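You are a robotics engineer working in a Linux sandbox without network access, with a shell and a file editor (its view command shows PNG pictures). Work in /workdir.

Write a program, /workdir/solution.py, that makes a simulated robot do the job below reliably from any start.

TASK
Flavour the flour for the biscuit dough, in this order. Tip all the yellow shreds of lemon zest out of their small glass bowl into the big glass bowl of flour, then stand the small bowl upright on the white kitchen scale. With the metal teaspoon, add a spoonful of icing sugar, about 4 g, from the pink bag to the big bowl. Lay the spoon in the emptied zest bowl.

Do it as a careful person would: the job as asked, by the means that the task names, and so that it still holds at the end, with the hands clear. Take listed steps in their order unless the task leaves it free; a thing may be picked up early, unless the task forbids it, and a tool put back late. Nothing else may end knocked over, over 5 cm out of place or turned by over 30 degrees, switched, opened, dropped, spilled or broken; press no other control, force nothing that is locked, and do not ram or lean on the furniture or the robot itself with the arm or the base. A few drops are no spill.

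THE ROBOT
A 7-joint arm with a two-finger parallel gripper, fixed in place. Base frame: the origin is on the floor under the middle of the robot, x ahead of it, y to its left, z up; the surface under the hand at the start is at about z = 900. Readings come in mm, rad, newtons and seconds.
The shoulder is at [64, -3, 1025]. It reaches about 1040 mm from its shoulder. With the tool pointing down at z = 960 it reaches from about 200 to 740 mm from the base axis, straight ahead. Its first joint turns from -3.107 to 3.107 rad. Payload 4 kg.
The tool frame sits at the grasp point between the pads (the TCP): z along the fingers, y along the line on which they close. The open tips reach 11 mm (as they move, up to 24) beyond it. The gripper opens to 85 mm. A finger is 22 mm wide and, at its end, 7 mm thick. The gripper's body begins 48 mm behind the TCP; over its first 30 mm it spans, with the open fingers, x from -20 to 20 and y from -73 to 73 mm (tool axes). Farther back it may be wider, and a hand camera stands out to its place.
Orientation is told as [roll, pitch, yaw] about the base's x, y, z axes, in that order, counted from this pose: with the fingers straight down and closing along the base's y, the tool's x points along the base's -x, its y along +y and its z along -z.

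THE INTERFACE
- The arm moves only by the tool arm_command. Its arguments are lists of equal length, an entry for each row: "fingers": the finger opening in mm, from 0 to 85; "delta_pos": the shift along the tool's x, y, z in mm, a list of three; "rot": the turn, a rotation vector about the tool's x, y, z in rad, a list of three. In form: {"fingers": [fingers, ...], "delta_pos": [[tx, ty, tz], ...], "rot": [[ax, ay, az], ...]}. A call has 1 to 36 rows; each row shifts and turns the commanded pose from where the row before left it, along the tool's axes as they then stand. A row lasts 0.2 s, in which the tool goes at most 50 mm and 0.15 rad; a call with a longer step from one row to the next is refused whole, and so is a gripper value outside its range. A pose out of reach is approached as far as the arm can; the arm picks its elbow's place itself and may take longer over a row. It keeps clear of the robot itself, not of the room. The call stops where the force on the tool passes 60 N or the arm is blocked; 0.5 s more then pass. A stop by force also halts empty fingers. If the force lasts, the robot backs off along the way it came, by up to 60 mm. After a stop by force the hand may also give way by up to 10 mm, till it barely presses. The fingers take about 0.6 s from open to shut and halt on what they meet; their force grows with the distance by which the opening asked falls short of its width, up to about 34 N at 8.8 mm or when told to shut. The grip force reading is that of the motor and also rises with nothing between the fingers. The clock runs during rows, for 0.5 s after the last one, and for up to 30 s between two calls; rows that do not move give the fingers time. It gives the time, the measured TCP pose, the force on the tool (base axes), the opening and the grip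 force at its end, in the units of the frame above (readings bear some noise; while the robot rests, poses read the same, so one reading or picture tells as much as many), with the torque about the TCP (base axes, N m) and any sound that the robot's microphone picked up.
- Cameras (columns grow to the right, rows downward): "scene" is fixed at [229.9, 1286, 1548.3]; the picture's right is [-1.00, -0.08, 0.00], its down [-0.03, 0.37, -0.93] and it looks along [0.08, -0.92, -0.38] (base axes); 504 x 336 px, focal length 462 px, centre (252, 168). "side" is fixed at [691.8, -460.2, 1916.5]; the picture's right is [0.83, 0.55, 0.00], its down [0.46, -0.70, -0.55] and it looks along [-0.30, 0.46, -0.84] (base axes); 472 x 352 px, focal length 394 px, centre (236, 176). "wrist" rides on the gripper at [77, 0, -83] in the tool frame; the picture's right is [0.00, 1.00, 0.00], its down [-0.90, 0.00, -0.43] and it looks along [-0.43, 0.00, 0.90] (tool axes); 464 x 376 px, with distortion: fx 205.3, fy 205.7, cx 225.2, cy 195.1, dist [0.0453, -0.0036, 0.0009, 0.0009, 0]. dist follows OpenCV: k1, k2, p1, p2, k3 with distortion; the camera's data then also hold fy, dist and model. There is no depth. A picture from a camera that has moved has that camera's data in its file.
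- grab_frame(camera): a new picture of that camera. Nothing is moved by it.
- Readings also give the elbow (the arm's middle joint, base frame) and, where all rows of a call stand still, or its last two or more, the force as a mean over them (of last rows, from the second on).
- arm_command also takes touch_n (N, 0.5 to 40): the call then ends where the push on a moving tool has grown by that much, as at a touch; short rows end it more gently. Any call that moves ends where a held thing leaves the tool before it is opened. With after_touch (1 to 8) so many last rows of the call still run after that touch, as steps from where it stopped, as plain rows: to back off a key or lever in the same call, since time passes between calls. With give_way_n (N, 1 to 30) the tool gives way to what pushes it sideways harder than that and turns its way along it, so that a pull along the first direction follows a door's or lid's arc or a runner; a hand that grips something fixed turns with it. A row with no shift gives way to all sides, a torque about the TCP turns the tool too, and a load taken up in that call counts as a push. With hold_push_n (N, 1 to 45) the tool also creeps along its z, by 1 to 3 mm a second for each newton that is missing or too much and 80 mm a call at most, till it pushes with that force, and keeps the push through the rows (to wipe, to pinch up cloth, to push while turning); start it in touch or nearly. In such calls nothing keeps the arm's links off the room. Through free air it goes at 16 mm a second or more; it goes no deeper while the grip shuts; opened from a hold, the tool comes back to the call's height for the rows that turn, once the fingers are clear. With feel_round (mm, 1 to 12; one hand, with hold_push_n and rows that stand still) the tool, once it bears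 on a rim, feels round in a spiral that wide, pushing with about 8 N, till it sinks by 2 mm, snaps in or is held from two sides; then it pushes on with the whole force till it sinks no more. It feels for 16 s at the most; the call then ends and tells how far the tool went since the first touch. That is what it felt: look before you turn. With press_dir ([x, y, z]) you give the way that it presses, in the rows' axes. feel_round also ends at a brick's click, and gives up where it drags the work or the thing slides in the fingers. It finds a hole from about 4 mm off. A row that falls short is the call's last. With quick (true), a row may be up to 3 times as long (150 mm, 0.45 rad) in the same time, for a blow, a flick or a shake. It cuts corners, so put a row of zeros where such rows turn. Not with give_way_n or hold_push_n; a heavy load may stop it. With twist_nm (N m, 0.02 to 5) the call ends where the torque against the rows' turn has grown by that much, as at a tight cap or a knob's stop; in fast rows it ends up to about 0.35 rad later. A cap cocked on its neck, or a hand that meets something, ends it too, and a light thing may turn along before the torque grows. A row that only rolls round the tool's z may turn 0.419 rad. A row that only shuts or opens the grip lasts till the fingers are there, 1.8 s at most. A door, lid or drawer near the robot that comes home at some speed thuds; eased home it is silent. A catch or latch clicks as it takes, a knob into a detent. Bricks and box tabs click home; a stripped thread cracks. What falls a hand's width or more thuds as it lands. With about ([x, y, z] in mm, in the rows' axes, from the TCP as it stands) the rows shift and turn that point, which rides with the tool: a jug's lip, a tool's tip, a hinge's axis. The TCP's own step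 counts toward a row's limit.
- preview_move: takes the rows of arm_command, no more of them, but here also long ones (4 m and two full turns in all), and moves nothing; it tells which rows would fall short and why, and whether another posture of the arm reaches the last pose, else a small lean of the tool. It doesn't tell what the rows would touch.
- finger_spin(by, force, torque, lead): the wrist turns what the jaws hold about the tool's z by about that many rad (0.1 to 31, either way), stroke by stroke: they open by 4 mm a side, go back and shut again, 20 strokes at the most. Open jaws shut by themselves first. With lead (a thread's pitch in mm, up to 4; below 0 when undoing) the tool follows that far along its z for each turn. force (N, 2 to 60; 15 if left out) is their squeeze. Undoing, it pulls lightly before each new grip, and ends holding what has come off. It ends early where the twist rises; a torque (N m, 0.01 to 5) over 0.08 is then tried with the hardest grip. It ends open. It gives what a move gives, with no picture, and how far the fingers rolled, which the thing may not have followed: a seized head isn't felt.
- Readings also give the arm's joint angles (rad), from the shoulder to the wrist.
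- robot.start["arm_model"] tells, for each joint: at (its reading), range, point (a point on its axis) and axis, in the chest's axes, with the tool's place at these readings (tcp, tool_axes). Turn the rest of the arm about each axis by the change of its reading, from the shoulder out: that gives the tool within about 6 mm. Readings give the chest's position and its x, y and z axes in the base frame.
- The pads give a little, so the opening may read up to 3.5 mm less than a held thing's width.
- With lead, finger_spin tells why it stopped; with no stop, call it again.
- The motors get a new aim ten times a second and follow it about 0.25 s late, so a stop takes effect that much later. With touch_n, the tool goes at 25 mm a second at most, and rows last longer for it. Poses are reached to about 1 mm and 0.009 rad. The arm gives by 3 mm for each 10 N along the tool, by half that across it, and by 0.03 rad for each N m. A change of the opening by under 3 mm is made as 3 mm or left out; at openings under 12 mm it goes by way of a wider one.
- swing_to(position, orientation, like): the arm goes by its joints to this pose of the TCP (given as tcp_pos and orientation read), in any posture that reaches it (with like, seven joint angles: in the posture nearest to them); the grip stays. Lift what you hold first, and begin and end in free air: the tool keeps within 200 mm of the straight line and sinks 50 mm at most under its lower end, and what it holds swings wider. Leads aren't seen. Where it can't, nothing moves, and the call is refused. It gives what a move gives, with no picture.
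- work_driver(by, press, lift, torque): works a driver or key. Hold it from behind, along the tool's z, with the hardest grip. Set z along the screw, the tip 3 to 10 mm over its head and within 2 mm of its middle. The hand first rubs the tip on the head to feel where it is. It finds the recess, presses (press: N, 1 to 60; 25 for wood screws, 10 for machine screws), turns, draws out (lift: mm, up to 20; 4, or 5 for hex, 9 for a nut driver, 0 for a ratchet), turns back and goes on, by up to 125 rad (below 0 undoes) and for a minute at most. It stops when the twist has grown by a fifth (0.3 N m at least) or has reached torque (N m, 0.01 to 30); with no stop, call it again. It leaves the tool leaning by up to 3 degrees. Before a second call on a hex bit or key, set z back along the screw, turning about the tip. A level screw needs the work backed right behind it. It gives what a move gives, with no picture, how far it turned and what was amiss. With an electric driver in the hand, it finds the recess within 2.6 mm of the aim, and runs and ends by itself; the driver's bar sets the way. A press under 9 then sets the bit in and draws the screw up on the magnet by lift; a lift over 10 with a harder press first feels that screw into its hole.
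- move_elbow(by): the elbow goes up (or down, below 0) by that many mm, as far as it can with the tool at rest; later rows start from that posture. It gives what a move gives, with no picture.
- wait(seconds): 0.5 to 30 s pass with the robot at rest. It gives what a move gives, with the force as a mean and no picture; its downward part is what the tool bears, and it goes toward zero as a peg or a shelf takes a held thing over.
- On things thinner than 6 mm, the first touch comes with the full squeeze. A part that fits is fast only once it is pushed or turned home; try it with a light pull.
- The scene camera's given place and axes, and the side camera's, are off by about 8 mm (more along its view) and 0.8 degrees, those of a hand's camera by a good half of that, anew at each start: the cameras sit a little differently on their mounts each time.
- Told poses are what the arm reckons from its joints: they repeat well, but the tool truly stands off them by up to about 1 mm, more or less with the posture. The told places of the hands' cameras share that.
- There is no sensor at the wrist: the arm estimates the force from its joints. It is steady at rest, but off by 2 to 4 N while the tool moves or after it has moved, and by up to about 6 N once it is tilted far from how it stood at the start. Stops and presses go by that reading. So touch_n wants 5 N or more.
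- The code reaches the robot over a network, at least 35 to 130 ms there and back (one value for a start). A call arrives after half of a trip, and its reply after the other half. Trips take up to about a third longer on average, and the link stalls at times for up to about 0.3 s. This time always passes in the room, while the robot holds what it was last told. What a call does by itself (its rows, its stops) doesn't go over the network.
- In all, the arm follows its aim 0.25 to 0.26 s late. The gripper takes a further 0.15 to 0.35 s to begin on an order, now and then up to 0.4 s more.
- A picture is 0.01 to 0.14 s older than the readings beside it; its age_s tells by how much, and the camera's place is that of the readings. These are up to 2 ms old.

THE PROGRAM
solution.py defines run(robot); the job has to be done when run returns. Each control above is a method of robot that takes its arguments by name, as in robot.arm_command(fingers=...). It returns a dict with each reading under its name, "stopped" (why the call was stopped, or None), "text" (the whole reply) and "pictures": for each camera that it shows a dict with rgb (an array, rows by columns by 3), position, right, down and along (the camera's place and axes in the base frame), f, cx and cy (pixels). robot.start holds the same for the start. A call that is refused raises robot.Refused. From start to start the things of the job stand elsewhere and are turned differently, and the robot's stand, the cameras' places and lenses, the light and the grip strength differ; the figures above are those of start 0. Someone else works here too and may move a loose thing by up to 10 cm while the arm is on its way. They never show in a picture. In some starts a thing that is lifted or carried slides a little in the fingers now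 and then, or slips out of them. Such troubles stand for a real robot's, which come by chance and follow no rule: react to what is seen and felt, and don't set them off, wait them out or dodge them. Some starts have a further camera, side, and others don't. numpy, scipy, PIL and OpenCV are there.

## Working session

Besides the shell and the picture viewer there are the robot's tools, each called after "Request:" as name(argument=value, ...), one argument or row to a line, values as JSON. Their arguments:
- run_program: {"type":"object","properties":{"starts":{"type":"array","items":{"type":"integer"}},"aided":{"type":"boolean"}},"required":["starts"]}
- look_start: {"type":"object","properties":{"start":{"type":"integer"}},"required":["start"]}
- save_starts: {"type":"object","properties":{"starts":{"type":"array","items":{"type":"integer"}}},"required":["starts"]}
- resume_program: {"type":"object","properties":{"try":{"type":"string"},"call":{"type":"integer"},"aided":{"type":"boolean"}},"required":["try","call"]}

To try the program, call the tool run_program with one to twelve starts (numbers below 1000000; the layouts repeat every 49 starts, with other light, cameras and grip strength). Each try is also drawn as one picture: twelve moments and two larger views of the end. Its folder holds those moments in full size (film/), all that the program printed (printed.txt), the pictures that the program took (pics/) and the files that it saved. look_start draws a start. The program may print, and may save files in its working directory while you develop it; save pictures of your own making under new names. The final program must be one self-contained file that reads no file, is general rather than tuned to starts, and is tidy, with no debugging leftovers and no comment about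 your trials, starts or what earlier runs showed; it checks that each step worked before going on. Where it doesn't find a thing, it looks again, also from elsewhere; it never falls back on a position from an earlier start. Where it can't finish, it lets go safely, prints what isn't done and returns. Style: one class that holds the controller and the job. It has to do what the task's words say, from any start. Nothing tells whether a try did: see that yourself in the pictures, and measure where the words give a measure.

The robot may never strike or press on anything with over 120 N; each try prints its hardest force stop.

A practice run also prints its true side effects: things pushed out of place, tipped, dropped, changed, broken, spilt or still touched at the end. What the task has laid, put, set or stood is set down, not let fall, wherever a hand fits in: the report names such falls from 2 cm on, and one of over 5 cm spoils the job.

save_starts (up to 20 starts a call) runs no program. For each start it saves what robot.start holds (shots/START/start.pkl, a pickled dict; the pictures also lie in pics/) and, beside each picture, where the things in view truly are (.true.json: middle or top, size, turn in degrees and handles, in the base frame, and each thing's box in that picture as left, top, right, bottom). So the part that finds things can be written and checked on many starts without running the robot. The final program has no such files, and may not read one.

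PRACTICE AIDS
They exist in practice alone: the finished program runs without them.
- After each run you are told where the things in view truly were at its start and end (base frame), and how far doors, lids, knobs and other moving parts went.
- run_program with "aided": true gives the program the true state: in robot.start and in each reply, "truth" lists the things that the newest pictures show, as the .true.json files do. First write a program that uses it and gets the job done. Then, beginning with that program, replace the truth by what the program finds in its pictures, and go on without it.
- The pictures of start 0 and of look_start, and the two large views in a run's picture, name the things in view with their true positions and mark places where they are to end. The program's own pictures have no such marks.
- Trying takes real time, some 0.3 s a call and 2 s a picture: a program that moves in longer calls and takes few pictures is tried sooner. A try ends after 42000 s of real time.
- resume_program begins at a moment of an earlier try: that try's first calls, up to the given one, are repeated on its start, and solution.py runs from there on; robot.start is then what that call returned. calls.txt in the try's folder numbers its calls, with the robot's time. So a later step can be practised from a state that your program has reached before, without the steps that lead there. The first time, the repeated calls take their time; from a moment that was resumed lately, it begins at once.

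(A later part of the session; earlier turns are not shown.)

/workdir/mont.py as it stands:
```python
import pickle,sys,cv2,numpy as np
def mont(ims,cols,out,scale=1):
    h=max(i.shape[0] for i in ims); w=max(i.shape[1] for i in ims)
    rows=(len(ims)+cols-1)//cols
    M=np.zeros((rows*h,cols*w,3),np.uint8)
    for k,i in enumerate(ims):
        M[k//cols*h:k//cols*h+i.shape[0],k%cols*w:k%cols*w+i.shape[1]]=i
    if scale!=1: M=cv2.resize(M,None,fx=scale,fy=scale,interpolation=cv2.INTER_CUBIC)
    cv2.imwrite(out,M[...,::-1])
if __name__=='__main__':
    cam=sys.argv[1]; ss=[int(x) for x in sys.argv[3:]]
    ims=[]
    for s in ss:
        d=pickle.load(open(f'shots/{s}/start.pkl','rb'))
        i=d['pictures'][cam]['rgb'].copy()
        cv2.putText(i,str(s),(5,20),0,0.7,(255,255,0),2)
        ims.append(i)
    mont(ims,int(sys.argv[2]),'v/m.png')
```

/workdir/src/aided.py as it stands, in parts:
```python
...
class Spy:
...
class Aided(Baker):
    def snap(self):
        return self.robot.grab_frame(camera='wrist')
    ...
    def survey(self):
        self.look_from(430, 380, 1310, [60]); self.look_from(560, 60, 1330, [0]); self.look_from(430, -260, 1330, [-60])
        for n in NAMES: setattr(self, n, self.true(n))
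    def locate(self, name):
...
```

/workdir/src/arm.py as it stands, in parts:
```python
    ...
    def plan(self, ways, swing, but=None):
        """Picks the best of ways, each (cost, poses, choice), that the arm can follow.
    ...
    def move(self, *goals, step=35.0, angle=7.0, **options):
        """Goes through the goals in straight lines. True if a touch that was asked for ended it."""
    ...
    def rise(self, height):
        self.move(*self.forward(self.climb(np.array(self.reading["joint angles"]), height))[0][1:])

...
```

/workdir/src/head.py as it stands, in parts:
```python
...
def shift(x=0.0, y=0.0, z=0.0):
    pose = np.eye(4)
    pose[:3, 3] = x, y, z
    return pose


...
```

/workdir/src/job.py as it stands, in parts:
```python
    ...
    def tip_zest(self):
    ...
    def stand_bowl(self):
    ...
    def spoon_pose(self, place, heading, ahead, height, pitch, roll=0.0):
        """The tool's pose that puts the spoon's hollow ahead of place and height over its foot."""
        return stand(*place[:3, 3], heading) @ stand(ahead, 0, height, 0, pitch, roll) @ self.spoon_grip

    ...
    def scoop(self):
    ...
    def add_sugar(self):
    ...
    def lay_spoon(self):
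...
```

```bash
cd /workdir && cat show2.py geo.py && ls runs/018_start2 && cat runs/018_start2/printed.txt | cut -c1-220 | head -130
```

```text
import pickle,sys,cv2,glob,os
from mont import mont
cols=int(sys.argv[1]); sc=float(sys.argv[2]); ims=[]
for pat in sys.argv[3:]:
    for f in sorted(glob.glob('runs/'+pat+'.pkl')):
        i=pickle.load(open(f,'rb'))['pic']['rgb'].copy()
        cv2.putText(i,f.split('/')[1][4:]+' '+os.path.basename(f)[:-4][:40],(5,15),0,0.45,(255,255,0),1); ims.append(i)
mont(ims,cols,'v/m.png',sc)
import numpy as np, cv2, pickle
def project(pic, P):
    P=np.asarray(P,float); d=P-pic['position']
    z=d@pic['along']; x=(d@pic['right'])/z; y=(d@pic['down'])/z
    if 'dist' in pic:
        k1,k2,p1,p2,k3=pic['dist']; r2=x*x+y*y; s=1+k1*r2+k2*r2*r2+k3*r2**3
        x,y=x*s+2*p1*x*y+p2*(r2+2*x*x), y*s+p1*(r2+2*y*y)+2*p2*x*y
    return np.stack([pic['cx']+pic['f']*x, pic['cy']+pic.get('fy',pic['f'])*y],-1)
def plane(pic,o,u,v,ur,vr,res):
    U,V=np.meshgrid(np.arange(ur[0],ur[1],res),np.arange(vr[1],vr[0],-res))
    P=np.array(o,float)+U[...,None]*np.array(u)+V[...,None]*np.array(v)
    m=project(pic,P).astype(np.float32)
    return cv2.remap(pic['rgb'],m[...,0],m[...,1],cv2.INTER_CUBIC)
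def grid(im,ur,vr,res,step=10,col=(255,255,0)):
    im=im.copy()
    for u in range(int(np.ceil(ur[0]/step)*step),int(ur[1]),step):
        x=int((u-ur[0])/res)
        for v in range(int(np.ceil(vr[0]/step)*step),int(vr[1]),step):
            y=int((vr[1]-v)/res); cv2.drawMarker(im,(x,y),col,cv2.MARKER_CROSS,5,1)
        cv2.putText(im,str(u),(x-10,12),0,0.35,(255,0,0),1)
    for v in range(int(np.ceil(vr[0]/step)*step),int(vr[1]),step):
        cv2.putText(im,str(v),(0,int((vr[1]-v)/res)+4),0,0.35,(255,0,0),1)
    return im
def load(f): return pickle.load(open(f,'rb'))
002_survey.look_from.pkl
004_survey.look_from.pkl
006_survey.look_from.pkl
010_locate.look_from.pkl
015_tip_zest.locate.look_from.pkl
020_tip_zest.take_bowl.confirm.pkl
027_tip_zest.pkl
033_stand_bowl.pkl
044_stand_bowl.locate.look_from.pkl
048_add_sugar.locate.look_from.pkl
050_add_sugar.locate.look_from.pkl
054_add_sugar.locate.look_from.pkl
059_add_sugar.take_spoon.confirm.pkl
063_add_sugar.take_spoon.pkl
066_add_sugar.take_spoon.gauge_spoon.pkl
070_add_sugar.scoop.gauge_spoon.pkl
072_add_sugar.scoop.pkl
077_add_sugar.scoop.pkl
079_add_sugar.pkl
083_add_sugar.pkl
087_lay_spoon.gauge_spoon.pkl
090_lay_spoon.pkl
092_lay_spoon.pkl
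099_lay_spoon.locate.look_from.pkl
calls.txt
film
film.png
pics
printed.txt
solution.py
1 swing t12 [ 437.  347. 1202.] F [0.8, -1.4, 1.1] w 85.1 q [ 0.53  0.36  0.08  1.01 -0.46  1.64  1.24]    survey/look_from/begin/swing
3 swing t16 [ 526.   56. 1222.] F [0.7, -0.2, 0.7] w 85.1 q [ 0.22  0.06  0.11  1.33 -0.    1.31 -0.01]    survey/look_from/begin/swing
5 swing t20 [ 431. -226. 1222.] F [-1.1, -0.2, 0.3] w 85.1 q [-0.07  0.18  0.23  1.19  0.39  1.64 -1.24]    survey/look_from/begin/swing
7 arm_c t22 [ 431. -226. 1222.] F [-1.2, 0.1, -0.2] w 85.1 q [-0.07  0.18  0.23  1.19  0.39  1.64 -1.24]    locate/move
8 swing t25 [ 640.  172. 1120.] F [-0.5, -0.6, 0.2] w 85.1 q [ 0.5   0.57 -0.02  0.94  0.45  1.46 -1.36]    locate/look_from/begin/swing
9 arm_c t26 [ 641.  172. 1082.] F [-0.8, -0.8, -0.1] w 85.1 q [ 0.49  0.62 -0.01  0.96  0.44  1.45 -1.36]    locate/look_from/begin/move
11 arm_c t27 [ 641.  173. 1082.] F [-0.8, -0.9, -0.2] w 85.1 q [ 0.5   0.62 -0.01  0.96  0.44  1.45 -1.36]    tip_zest/locate/move
12 arm_c t28 [ 642.  172. 1120.] F [-0.1, 0.2, -0.7] w 85.1 q [ 0.5   0.58 -0.01  0.94  0.44  1.46 -1.36]    tip_zest/locate/look_from/begin/rise/move
13 swing t31 [ 439.  229. 1120.] F [0.5, 0.1, 0.2] w 85.1 q [ 0.84  0.35  0.01  1.28  0.42  1.62 -2.  ]    tip_zest/locate/look_from/begin/swing
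14 arm_c t32 [ 440.  228. 1082.] F [-0.6, 0.5, -0.4] w 85.1 q [ 0.83  0.41  0.01  1.32  0.4   1.6  -2.  ]    tip_zest/locate/look_from/begin/move
16 arm_c t34 [ 440.  228. 1082.] F [-0.6, 0.6, -0.4] w 41.7 q [ 0.83  0.41  0.01  1.32  0.4   1.6  -2.  ]    tip_zest/take_bowl/fingers/move
17 arm_c t35 [ 440.  229. 1120.] F [-0.4, -1.1, -0.3] w 41.7 q [ 0.84  0.35  0.02  1.28  0.41  1.61 -2.  ]    tip_zest/take_bowl/begin/rise/move
18 swing t39 [ 392.  233. 1121.] F [-0.2, 0.1, 0.7] w 41.7 q [ 1.15 -0.33  0.55  2.14 -0.06  0.51 -2.57]    tip_zest/take_bowl/begin/swing
19 arm_c t40 [ 392.  233. 1017.] F [0.4, -1.0, 0.3] w 41.7 q [ 1.08 -0.09  0.48  2.21 -0.03  0.44 -2.6 ]    tip_zest/take_bowl/begin/move
confirm bowl 0.0 {'name': 'zest bowl', 'centre': [453.0, 198.0, 933.0], 'size': [150.0, 150.0, 65.0], 'yaw': 4.0, 'tilt': 0, 'foot_top_z': [900.0, 965.0]}
21 arm_c t41 [392. 233. 992.] F [0.3, -0.2, 0.1] w 41.7 q [ 1.09 -0.04  0.52  2.27 -0.13  0.35 -2.49]    tip_zest/take_bowl/move
22 arm_c t43 [393. 233. 957.] F [1.0, -1.1, 0.4] w 41.7 q [ 1.05  0.05  0.52  2.34 -0.48  0.22 -2.13]    tip_zest/take_bowl/move
23 arm_c t45 [393. 233. 957.] F [1.3, -1.2, -0.1] w 5.9 q [ 1.05  0.04  0.52  2.34 -0.48  0.22 -2.13]    tip_zest/take_bowl/fingers/move
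24 arm_c t47 [392. 233. 972.] F [0.5, -0.1, -3.4] w 5.9 q [ 1.1   0.    0.54  2.31 -0.24  0.28 -2.37]    tip_zest/take_bowl/move
25 arm_c t49 [ 392.  232. 1115.] F [-0.2, -1.0, -2.1] w 5.9 q [ 1.11 -0.2   0.44  1.95  0.1   0.8  -2.74]    tip_zest/move
26 arm_c t53 [ 321. -102. 1115.] F [0.8, -0.9, -2.0] w 5.9 q [ 1.13 -0.91  0.94  1.86  0.35  1.41 -2.  ]    tip_zest/move
28 arm_c t61 [ 354.   14. 1136.] F [-1.4, 3.3, -0.9] w 5.9 q [ 1.23  0.81  0.67  1.88  0.83  1.84 -2.25]    tip_zest/move
29 arm_c t62 [ 355.   17. 1133.] F [-1.6, 3.2, -1.0] w 5.9 q [ 1.22  0.86  0.67  1.89  0.83  1.85 -2.26]    tip_zest/move
30 arm_c t65 [ 354.   17. 1133.] F [-2.4, 3.8, -1.3] w 5.9 q [ 1.3   0.91  0.8   1.89  0.81  1.77 -2.18]    tip_zest/move
31 arm_c t70 [ 322. -103. 1115.] F [-0.1, -1.1, -1.2] w 5.9 q [ 1.28 -1.04  0.83  1.86  0.49  1.51 -2.22]    tip_zest/move
32 arm_c t75 [ 635.  173. 1111.] F [-0.1, -0.7, -1.9] w 5.9 q [ 2.5  -0.8   1.62  1.32  0.68  1.16 -2.47]    stand_bowl/move
34 arm_c t77 [635. 172. 997.] F [0.6, 0.0, -1.3] w 5.9 q [ 2.48 -0.88  1.75  1.57  0.78  0.87 -2.53]    stand_bowl/move
35 arm_c t80 [636. 175. 976.] F [0.1, -1.0, -0.2] w 5.9 q [ 2.49 -0.9   1.78  1.61  0.81  0.82 -2.55]  stopped in row 14: the force on the tool changed by as much   stand_bowl/move
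36 arm_c t82 [636. 175. 976.] F [0.4, -1.0, 0.7] w 33.9 q [ 2.49 -0.9   1.78  1.61  0.81  0.82 -2.55]    stand_bowl/let_go/fingers/move
37 arm_c t83 [ 636.  174. 1031.] F [0.6, -1.3, 0.0] w 33.9 q [ 2.48 -0.84  1.72  1.51  0.73  0.94 -2.5 ]    stand_bowl/withdraw/move
38 arm_c t85 [ 636.  174. 1031.] F [0.4, -1.0, 0.5] w 85.1 q [ 2.48 -0.85  1.72  1.51  0.73  0.94 -2.5 ]    stand_bowl/locate/move
39 arm_c t87 [ 636.  174. 1119.] F [-0.5, -1.7, 1.7] w 85.1 q [ 2.42 -0.72  1.62  1.46  0.71  0.97 -2.5 ]    stand_bowl/locate/look_from/begin/rise/move
40 swing t89 [ 592.  159. 1120.] F [0.0, -0.9, 0.2] w 85.1 q [ 2.05 -0.28  1.64  1.96  0.6   0.28 -2.23]    stand_bowl/locate/look_from/begin/swing
41 swing t93 [ 588.  163. 1121.] F [-0.3, -0.7, 0.7] w 85.1 q [ 1.3   0.42  0.87  1.56  0.52  0.95 -1.94]    stand_bowl/locate/look_from/begin/swing
42 swing t96 [ 641.  172. 1120.] F [-1.0, -0.3, 0.1] w 85.1 q [ 0.49  0.57 -0.04  0.94  0.47  1.47 -1.37]    stand_bowl/locate/look_from/begin/swing
43 arm_c t97 [ 641.  172. 1083.] F [-0.7, -0.7, 1.0] w 85.1 q [ 0.49  0.63 -0.03  0.95  0.46  1.47 -1.37]    stand_bowl/locate/look_from/begin/move
45 arm_c t98 [ 641.  172. 1082.] F [-0.7, -0.6, 0.6] w 85.1 q [ 0.49  0.63 -0.03  0.96  0.46  1.47 -1.37]    add_sugar/locate/move
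46 arm_c t99 [ 640.  172. 1119.] F [1.5, 0.8, -1.2] w 85.1 q [ 0.5   0.58 -0.02  0.93  0.46  1.48 -1.37]    add_sugar/locate/look_from/begin/rise/move
47 swing t102 [ 424. -262. 1122.] F [-1.1, 0.4, 0.3] w 85.1 q [-0.33  0.37  0.01  1.25  0.42  1.64 -1.85]    add_sugar/locate/look_from/begin/swing
49 swing t103 [ 398. -127. 1112.] F [0.5, 0.7, 1.0] w 85.1 q [-0.02  0.18 -0.01  1.54  0.42  1.59 -1.98]    add_sugar/locate/look_from/begin/swing
51 arm_c t104 [ 398. -127. 1112.] F [0.5, 0.6, 0.9] w 85.1 q [-0.02  0.19 -0.    1.53  0.41  1.59 -1.98]    add_sugar/locate/move
52 swing t108 [ 376.  429. 1120.] F [0.6, -1.0, -0.8] w 85.1 q [ 1.16  0.38 -0.05  1.26  0.49  1.37 -1.55]    add_sugar/locate/look_from/begin/swing
53 arm_c t109 [ 376.  429. 1062.] F [-1.1, 0.2, 1.0] w 85.1 q [ 1.15  0.47 -0.06  1.3   0.48  1.35 -1.55]    add_sugar/locate/look_from/begin/move
55 arm_c t111 [ 376.  428. 1062.] F [-0.9, -0.3, 0.7] w 24.4 q [ 1.15  0.47 -0.06  1.3   0.48  1.35 -1.55]    add_sugar/take_spoon/fingers/move
56 arm_c t112 [ 376.  429. 1120.] F [-0.3, -1.2, 0.2] w 24.4 q [ 1.16  0.38 -0.05  1.26  0.49  1.37 -1.54]    add_sugar/take_spoon/begin/rise/move
57 swing t117 [ 362.  355. 1121.] F [-0.9, -0.3, 0.2] w 24.4 q [ 0.78  0.   -0.07  1.76 -0.03  0.85  0.11]    add_sugar/take_spoon/begin/swing
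58 arm_c t119 [362. 356. 971.] F [-0.4, -0.6, 0.8] w 24.4 q [ 0.85  0.28  0.01  1.83 -0.04  0.78  0.12]    add_sugar/take_spoon/begin/move
confirm spoon 0.0 {'name': 'teaspoon', 'centre': [381.0, 382.0, 907.0], 'size': [140.0, 29.0, 14.0], 'yaw': 54.0, 'tilt': 0, 'foot_top_z': [900.0, 914.0], 'handles': [[370.0, 366.0, 907.0]]}
60 arm_c t120 [362. 355. 935.] F [0.6, 0.3, 0.4] w 24.4 q [ 0.85  0.33  0.    1.89 -0.04  0.66  0.13]    add_sugar/take_spoon/move
61 arm_c t122 [362. 355. 925.] F [-0.4, 0.1, 0.0] w 24.4 q [ 0.84  0.34 -0.    1.91 -0.04  0.63  0.13]  stopped in row 10: the force on the tool changed by as much   add_sugar/take_spoon/move
62 arm_c t123 [362. 355. 925.] F [-0.5, 0.1, 0.2] w 24.4 q [ 0.84  0.34 -0.    1.91 -0.04  0.63  0.13]    add_sugar/take_spoon/move
64 arm_c t125 [362. 355. 925.] F [-0.7, 0.0, 0.1] w 8.1 q [ 0.84  0.34 -0.    1.91 -0.04  0.63  0.13]    add_sugar/take_spoon/fingers/move
65 arm_c t126 [362. 355. 960.] F [-0.1, -0.4, -0.8] w 8.1 q [ 0.84  0.29 -0.    1.85 -0.04  0.74  0.12]    add_sugar/take_spoon/move
spoon in hand: off [0.2 0.8 0.5] true {'name': 'teaspoon', 'centre': [381.0, 382.0, 942.0], 'size': [140.0, 29.0, 14.0], 'yaw': 54.0, 'tilt': 0, 'foot_top_z': [935.0, 950.0], 'handles': [[369.0, 366.0, 942.0]]} believed 
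67 arm_c t129 [ 362.  354. 1200.] F [-0.2, -0.9, -1.1] w 8.1 q [ 0.81 -0.13 -0.03  1.74 -0.05  0.81  0.13]    add_sugar/scoop/begin/rise/move
68 swing t133 [ 459.   14. 1214.] F [0.0, 0.1, -1.5] w 8.1 q [ 0.19 -0.09  0.03  1.51  0.17  1.31  1.1 ]    add_sugar/scoop/begin/swing
69 swing t136 [ 401. -340. 1213.] F [-1.0, 0.7, 0.5] w 8.1 q [-0.5   0.24  0.06  1.14  0.37  1.55  2.09]    add_sugar/scoop/begin/swing
spoon in hand: off [ 0.7 -0.7  1.3] true {'name': 'teaspoon', 'centre': [403.0, -328.0, 1179.0], 'size': [140.0, 29.0, 14.0], 'yaw': 85.0, 'tilt': 40, 'foot_top_z': [1128.0, 1230.0], 'handles': [[402.0, -343.0, 1191.0]]}
71 arm_c t139 [ 400. -357. 1077.] F [1.1, 0.2, 0.5] w 8.1 q [-0.9   0.54 -0.02  1.04 -0.11  1.69  2.38]    add_sugar/scoop/move
73 arm_c t141 [ 404. -304. 1165.] F [-1.9, 0.5, 1.2] w 8.1 q [-0.2   0.16 -0.05  1.7   0.97  1.33  1.38]    add_sugar/scoop/move
74 arm_c t143 [ 404. -305. 1095.] F [-0.9, 0.8, 2.6] w 8.1 q [-0.18  0.23 -0.04  1.88  1.06  1.22  1.15]    add_sugar/scoop/move
75 arm_c t151 [ 400. -355. 1071.] F [0.3, -0.7, -0.8] w 8.1 q [-0.91  0.52 -0.07  1.1  -0.07  1.62  2.35]    add_sugar/scoop/move
76 arm_c t152 [ 401. -357. 1078.] F [-0.5, -0.5, -0.8] w 8.1 q [-0.92  0.54 -0.07  1.04 -0.09  1.68  2.36]    add_sugar/scoop/move
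78 arm_c t156 [ 424. -124. 1087.] F [-0.8, -0.2, 0.5] w 8.1 q [-0.62  0.26 -0.24  1.45 -0.09  1.54  2.16]    add_sugar/move
80 arm_c t161 [ 410.  -52. 1103.] F [-1.6, 0.0, 1.7] w 8.1 q [ 0.22  0.3  -0.51  1.9   0.99  1.72  0.76]    add_sugar/move
81 arm_c t162 [ 410.  -52. 1103.] F [-2.0, 0.7, 1.2] w 8.1 q [ 0.22  0.3  -0.5   1.9   0.99  1.72  0.76]    add_sugar/move
82 arm_c t165 [ 424. -125. 1088.] F [-0.4, 0.9, 0.7] w 8.1 q [-0.61  0.25 -0.21  1.45 -0.1   1.53  2.17]    add_sugar/move
84 arm_c t167 [ 424. -126. 1200.] F [-1.0, -1.5, -1.7] w 8.1 q [-0.61  0.05 -0.2   1.34 -0.1   1.57  2.18]    lay_spoon/begin/rise/move
85 swing t170 [ 735.  141. 1200.] F [-0.6, -1.3, 0.2] w 8.1 q [ 0.3   0.7  -0.02  0.46  0.26  1.55  2.33]    lay_spoon/begin/swing
86 arm_c t172 [ 735.  142. 1074.] F [-0.7, -0.3, -0.6] w 8.1 q [ 0.3   0.84 -0.03  0.54  0.26  1.55  2.33]    lay_spoon/begin/move
spoon in hand: off [0.5 0.7 2.1] true {'name': 'teaspoon', 'centre': [721.0, 151.0, 1042.0], 'size': [140.0, 29.0, 14.0], 'yaw': 150.0, 'tilt': 33, 'foot_top_z': [997.0, 1086.0], 'handles': [[736.0, 143.0, 1052.0]]} beli
88 arm_c t173 [ 735.  142. 1014.] F [0.1, -0.5, 1.6] w 8.1 q [ 0.31  0.82 -0.    0.77  0.24  1.34  2.28]    lay_spoon/move
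89 arm_c t175 [736. 141. 998.] F [0.0, -1.0, 1.4] w 8.1 q [ 0.3   0.82 -0.    0.81  0.24  1.3   2.27]    lay_spoon/move
91 arm_c t177 [736. 141. 998.] F [0.0, -0.9, 1.7] w 29.7 q [ 0.3   0.82 -0.    0.81  0.24  1.3   2.27]    lay_spoon/let_go/fingers/move
93 arm_c t179 [ 735.  142. 1064.] F [0.0, -1.4, -0.6] w 29.7 q [ 0.3   0.83 -0.01  0.59  0.24  1.51  2.32]    lay_spoon/withdraw/move
94 arm_c t181 [ 735.  141. 1063.] F [-0.2, -1.4, -0.7] w 85.1 q [ 0.3   0.83 -0.01  0.59  0.24  1.51  2.32]    lay_spoon/locate/move
95 arm_c t182 [ 735.  142. 1120.] F [0.0, 0.2, 0.8] w 85.1 q [ 0.3   0.76 -0.01  0.56  0.25  1.52  2.32]    lay_spoon/locate/look_from/begin/rise/move
96 swing t184 [ 692.  126. 1121.] F [-0.1, -1.5, -0.8] w 85.1 q [ 0.16  0.64  0.02  0.75 -0.11  1.48  1.83]    lay_spoon/locate/look_from/begin/swing
97 swing t186 [ 653.  118. 1120.] F [-0.4, 0.4, 0.3] w 85.1 q [ 0.    0.55  0.06  0.99 -0.48  1.43  1.35]    lay_spoon/locate/look_from/begin/swing
98 arm_c t187 [ 653.  118. 1082.] F [-1.1, -0.2, 0.5] w 85.1 q [ 0.    0.6   0.05  1.   -0.46  1.43  1.34]    lay_spoon/locate/look_from/begin/move
100 arm_c t189 [ 654.  117. 1189.] F [0.1, 0.0, 0.5] w 85.1 q [-0.02  0.47  0.03  0.93 -0.48  1.44  1.34]    rise/move
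```

```bash
cd /workdir && python show2.py 4 1.0 '018_start2/*'
```

```text
(no output)
```

View /workdir/v/m.png

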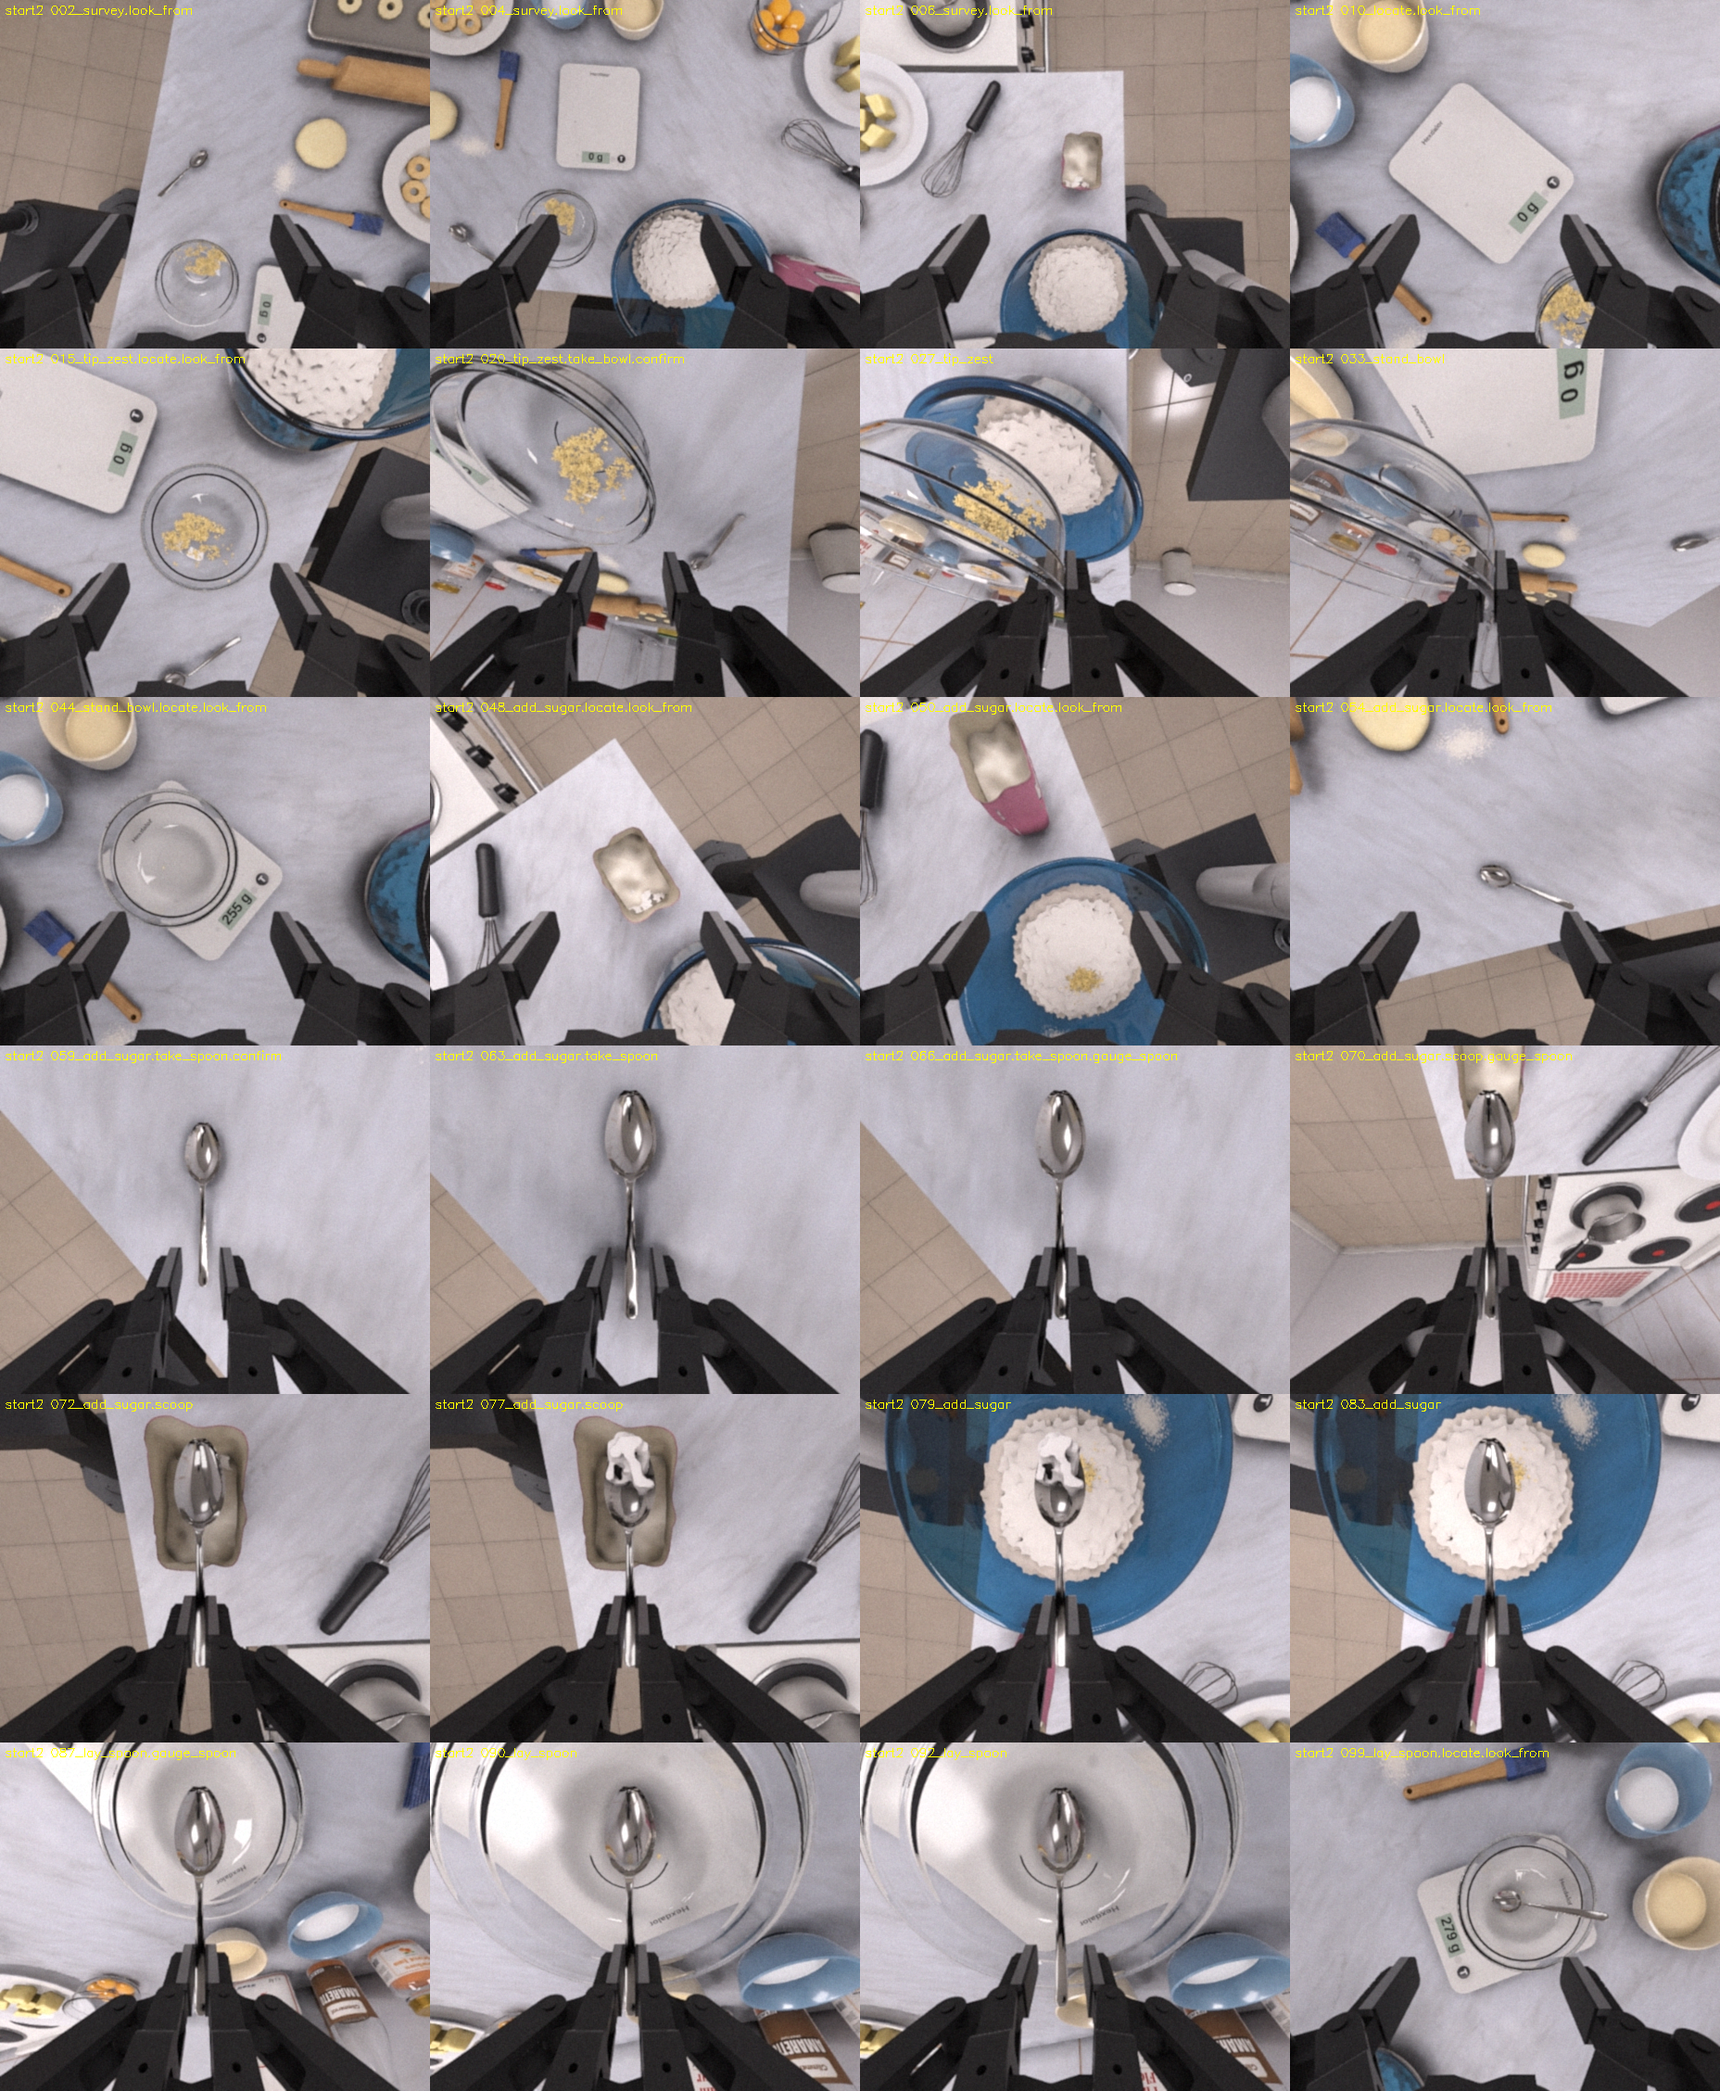

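```bash
cd /workdir && cat > src/weigh_dev.py <<'EOF'
class Weigher(Aided):
    def extra(self, dip):
        self.dip = dip
        print('EXTRA dip', dip)
        heading, level = self.scoop()
        big = self.big
        self.move(self.spoon_pose(self.bag, heading, 8, 200, level), step=14)
        ways = []
        for change in range(-105, 106, 15):
            h = heading + change
            mid = shift(*(self.bag[:3, 3] + self.bowl[:3, 3]) / 2)
            ways.append((abs(change) / 200, [self.spoon_pose(mid, (heading + h) / 2, 0, 190, level), self.spoon_pose(self.bowl, h, 0, 150, level),
                 self.spoon_pose(self.bowl, h, 0, 90, 30), self.spoon_pose(self.bowl, h, 0, 65, 50), self.spoon_pose(self.bowl, h, 0, 65, 74)], None))
        poses = self.plan(ways, swing=False, but='bowl')[0]
        self.move(*poses[:2], step=14, angle=3)
        self.over_scale()
        self.move(*poses[2:], step=10, angle=4)
        self.move(shift(z=20) @ self.pose, self.pose, shift(z=20) @ self.pose, self.pose)
        self.move(*poses[-2:0:-1])
        self.lcd()
    def over_scale(self): self.snap()
    def lcd(self):
        self.snap()
    def work(self):
        self.survey()
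        self.locate("scale")
        self.tip_zest()
        self.stand_bowl()
        self.add_sugar()
        rng = np.random.default_rng(int(self.bag[0, 3] * 7 + self.spoon[1, 3]) % 1000)
        try:
            for k in range(3): self.extra(float(np.round(rng.uniform(72, 84))))
        except RuntimeError as e: print('extra failed', e)
        self.lay_spoon()
        self.rise(1190)
def run(robot):
    Weigher(Spy(robot)).work()
EOF
cat src/head.py src/arm.py src/job.py src/aided.py src/weigh_dev.py > solution.py
```

```text
(no output)
```

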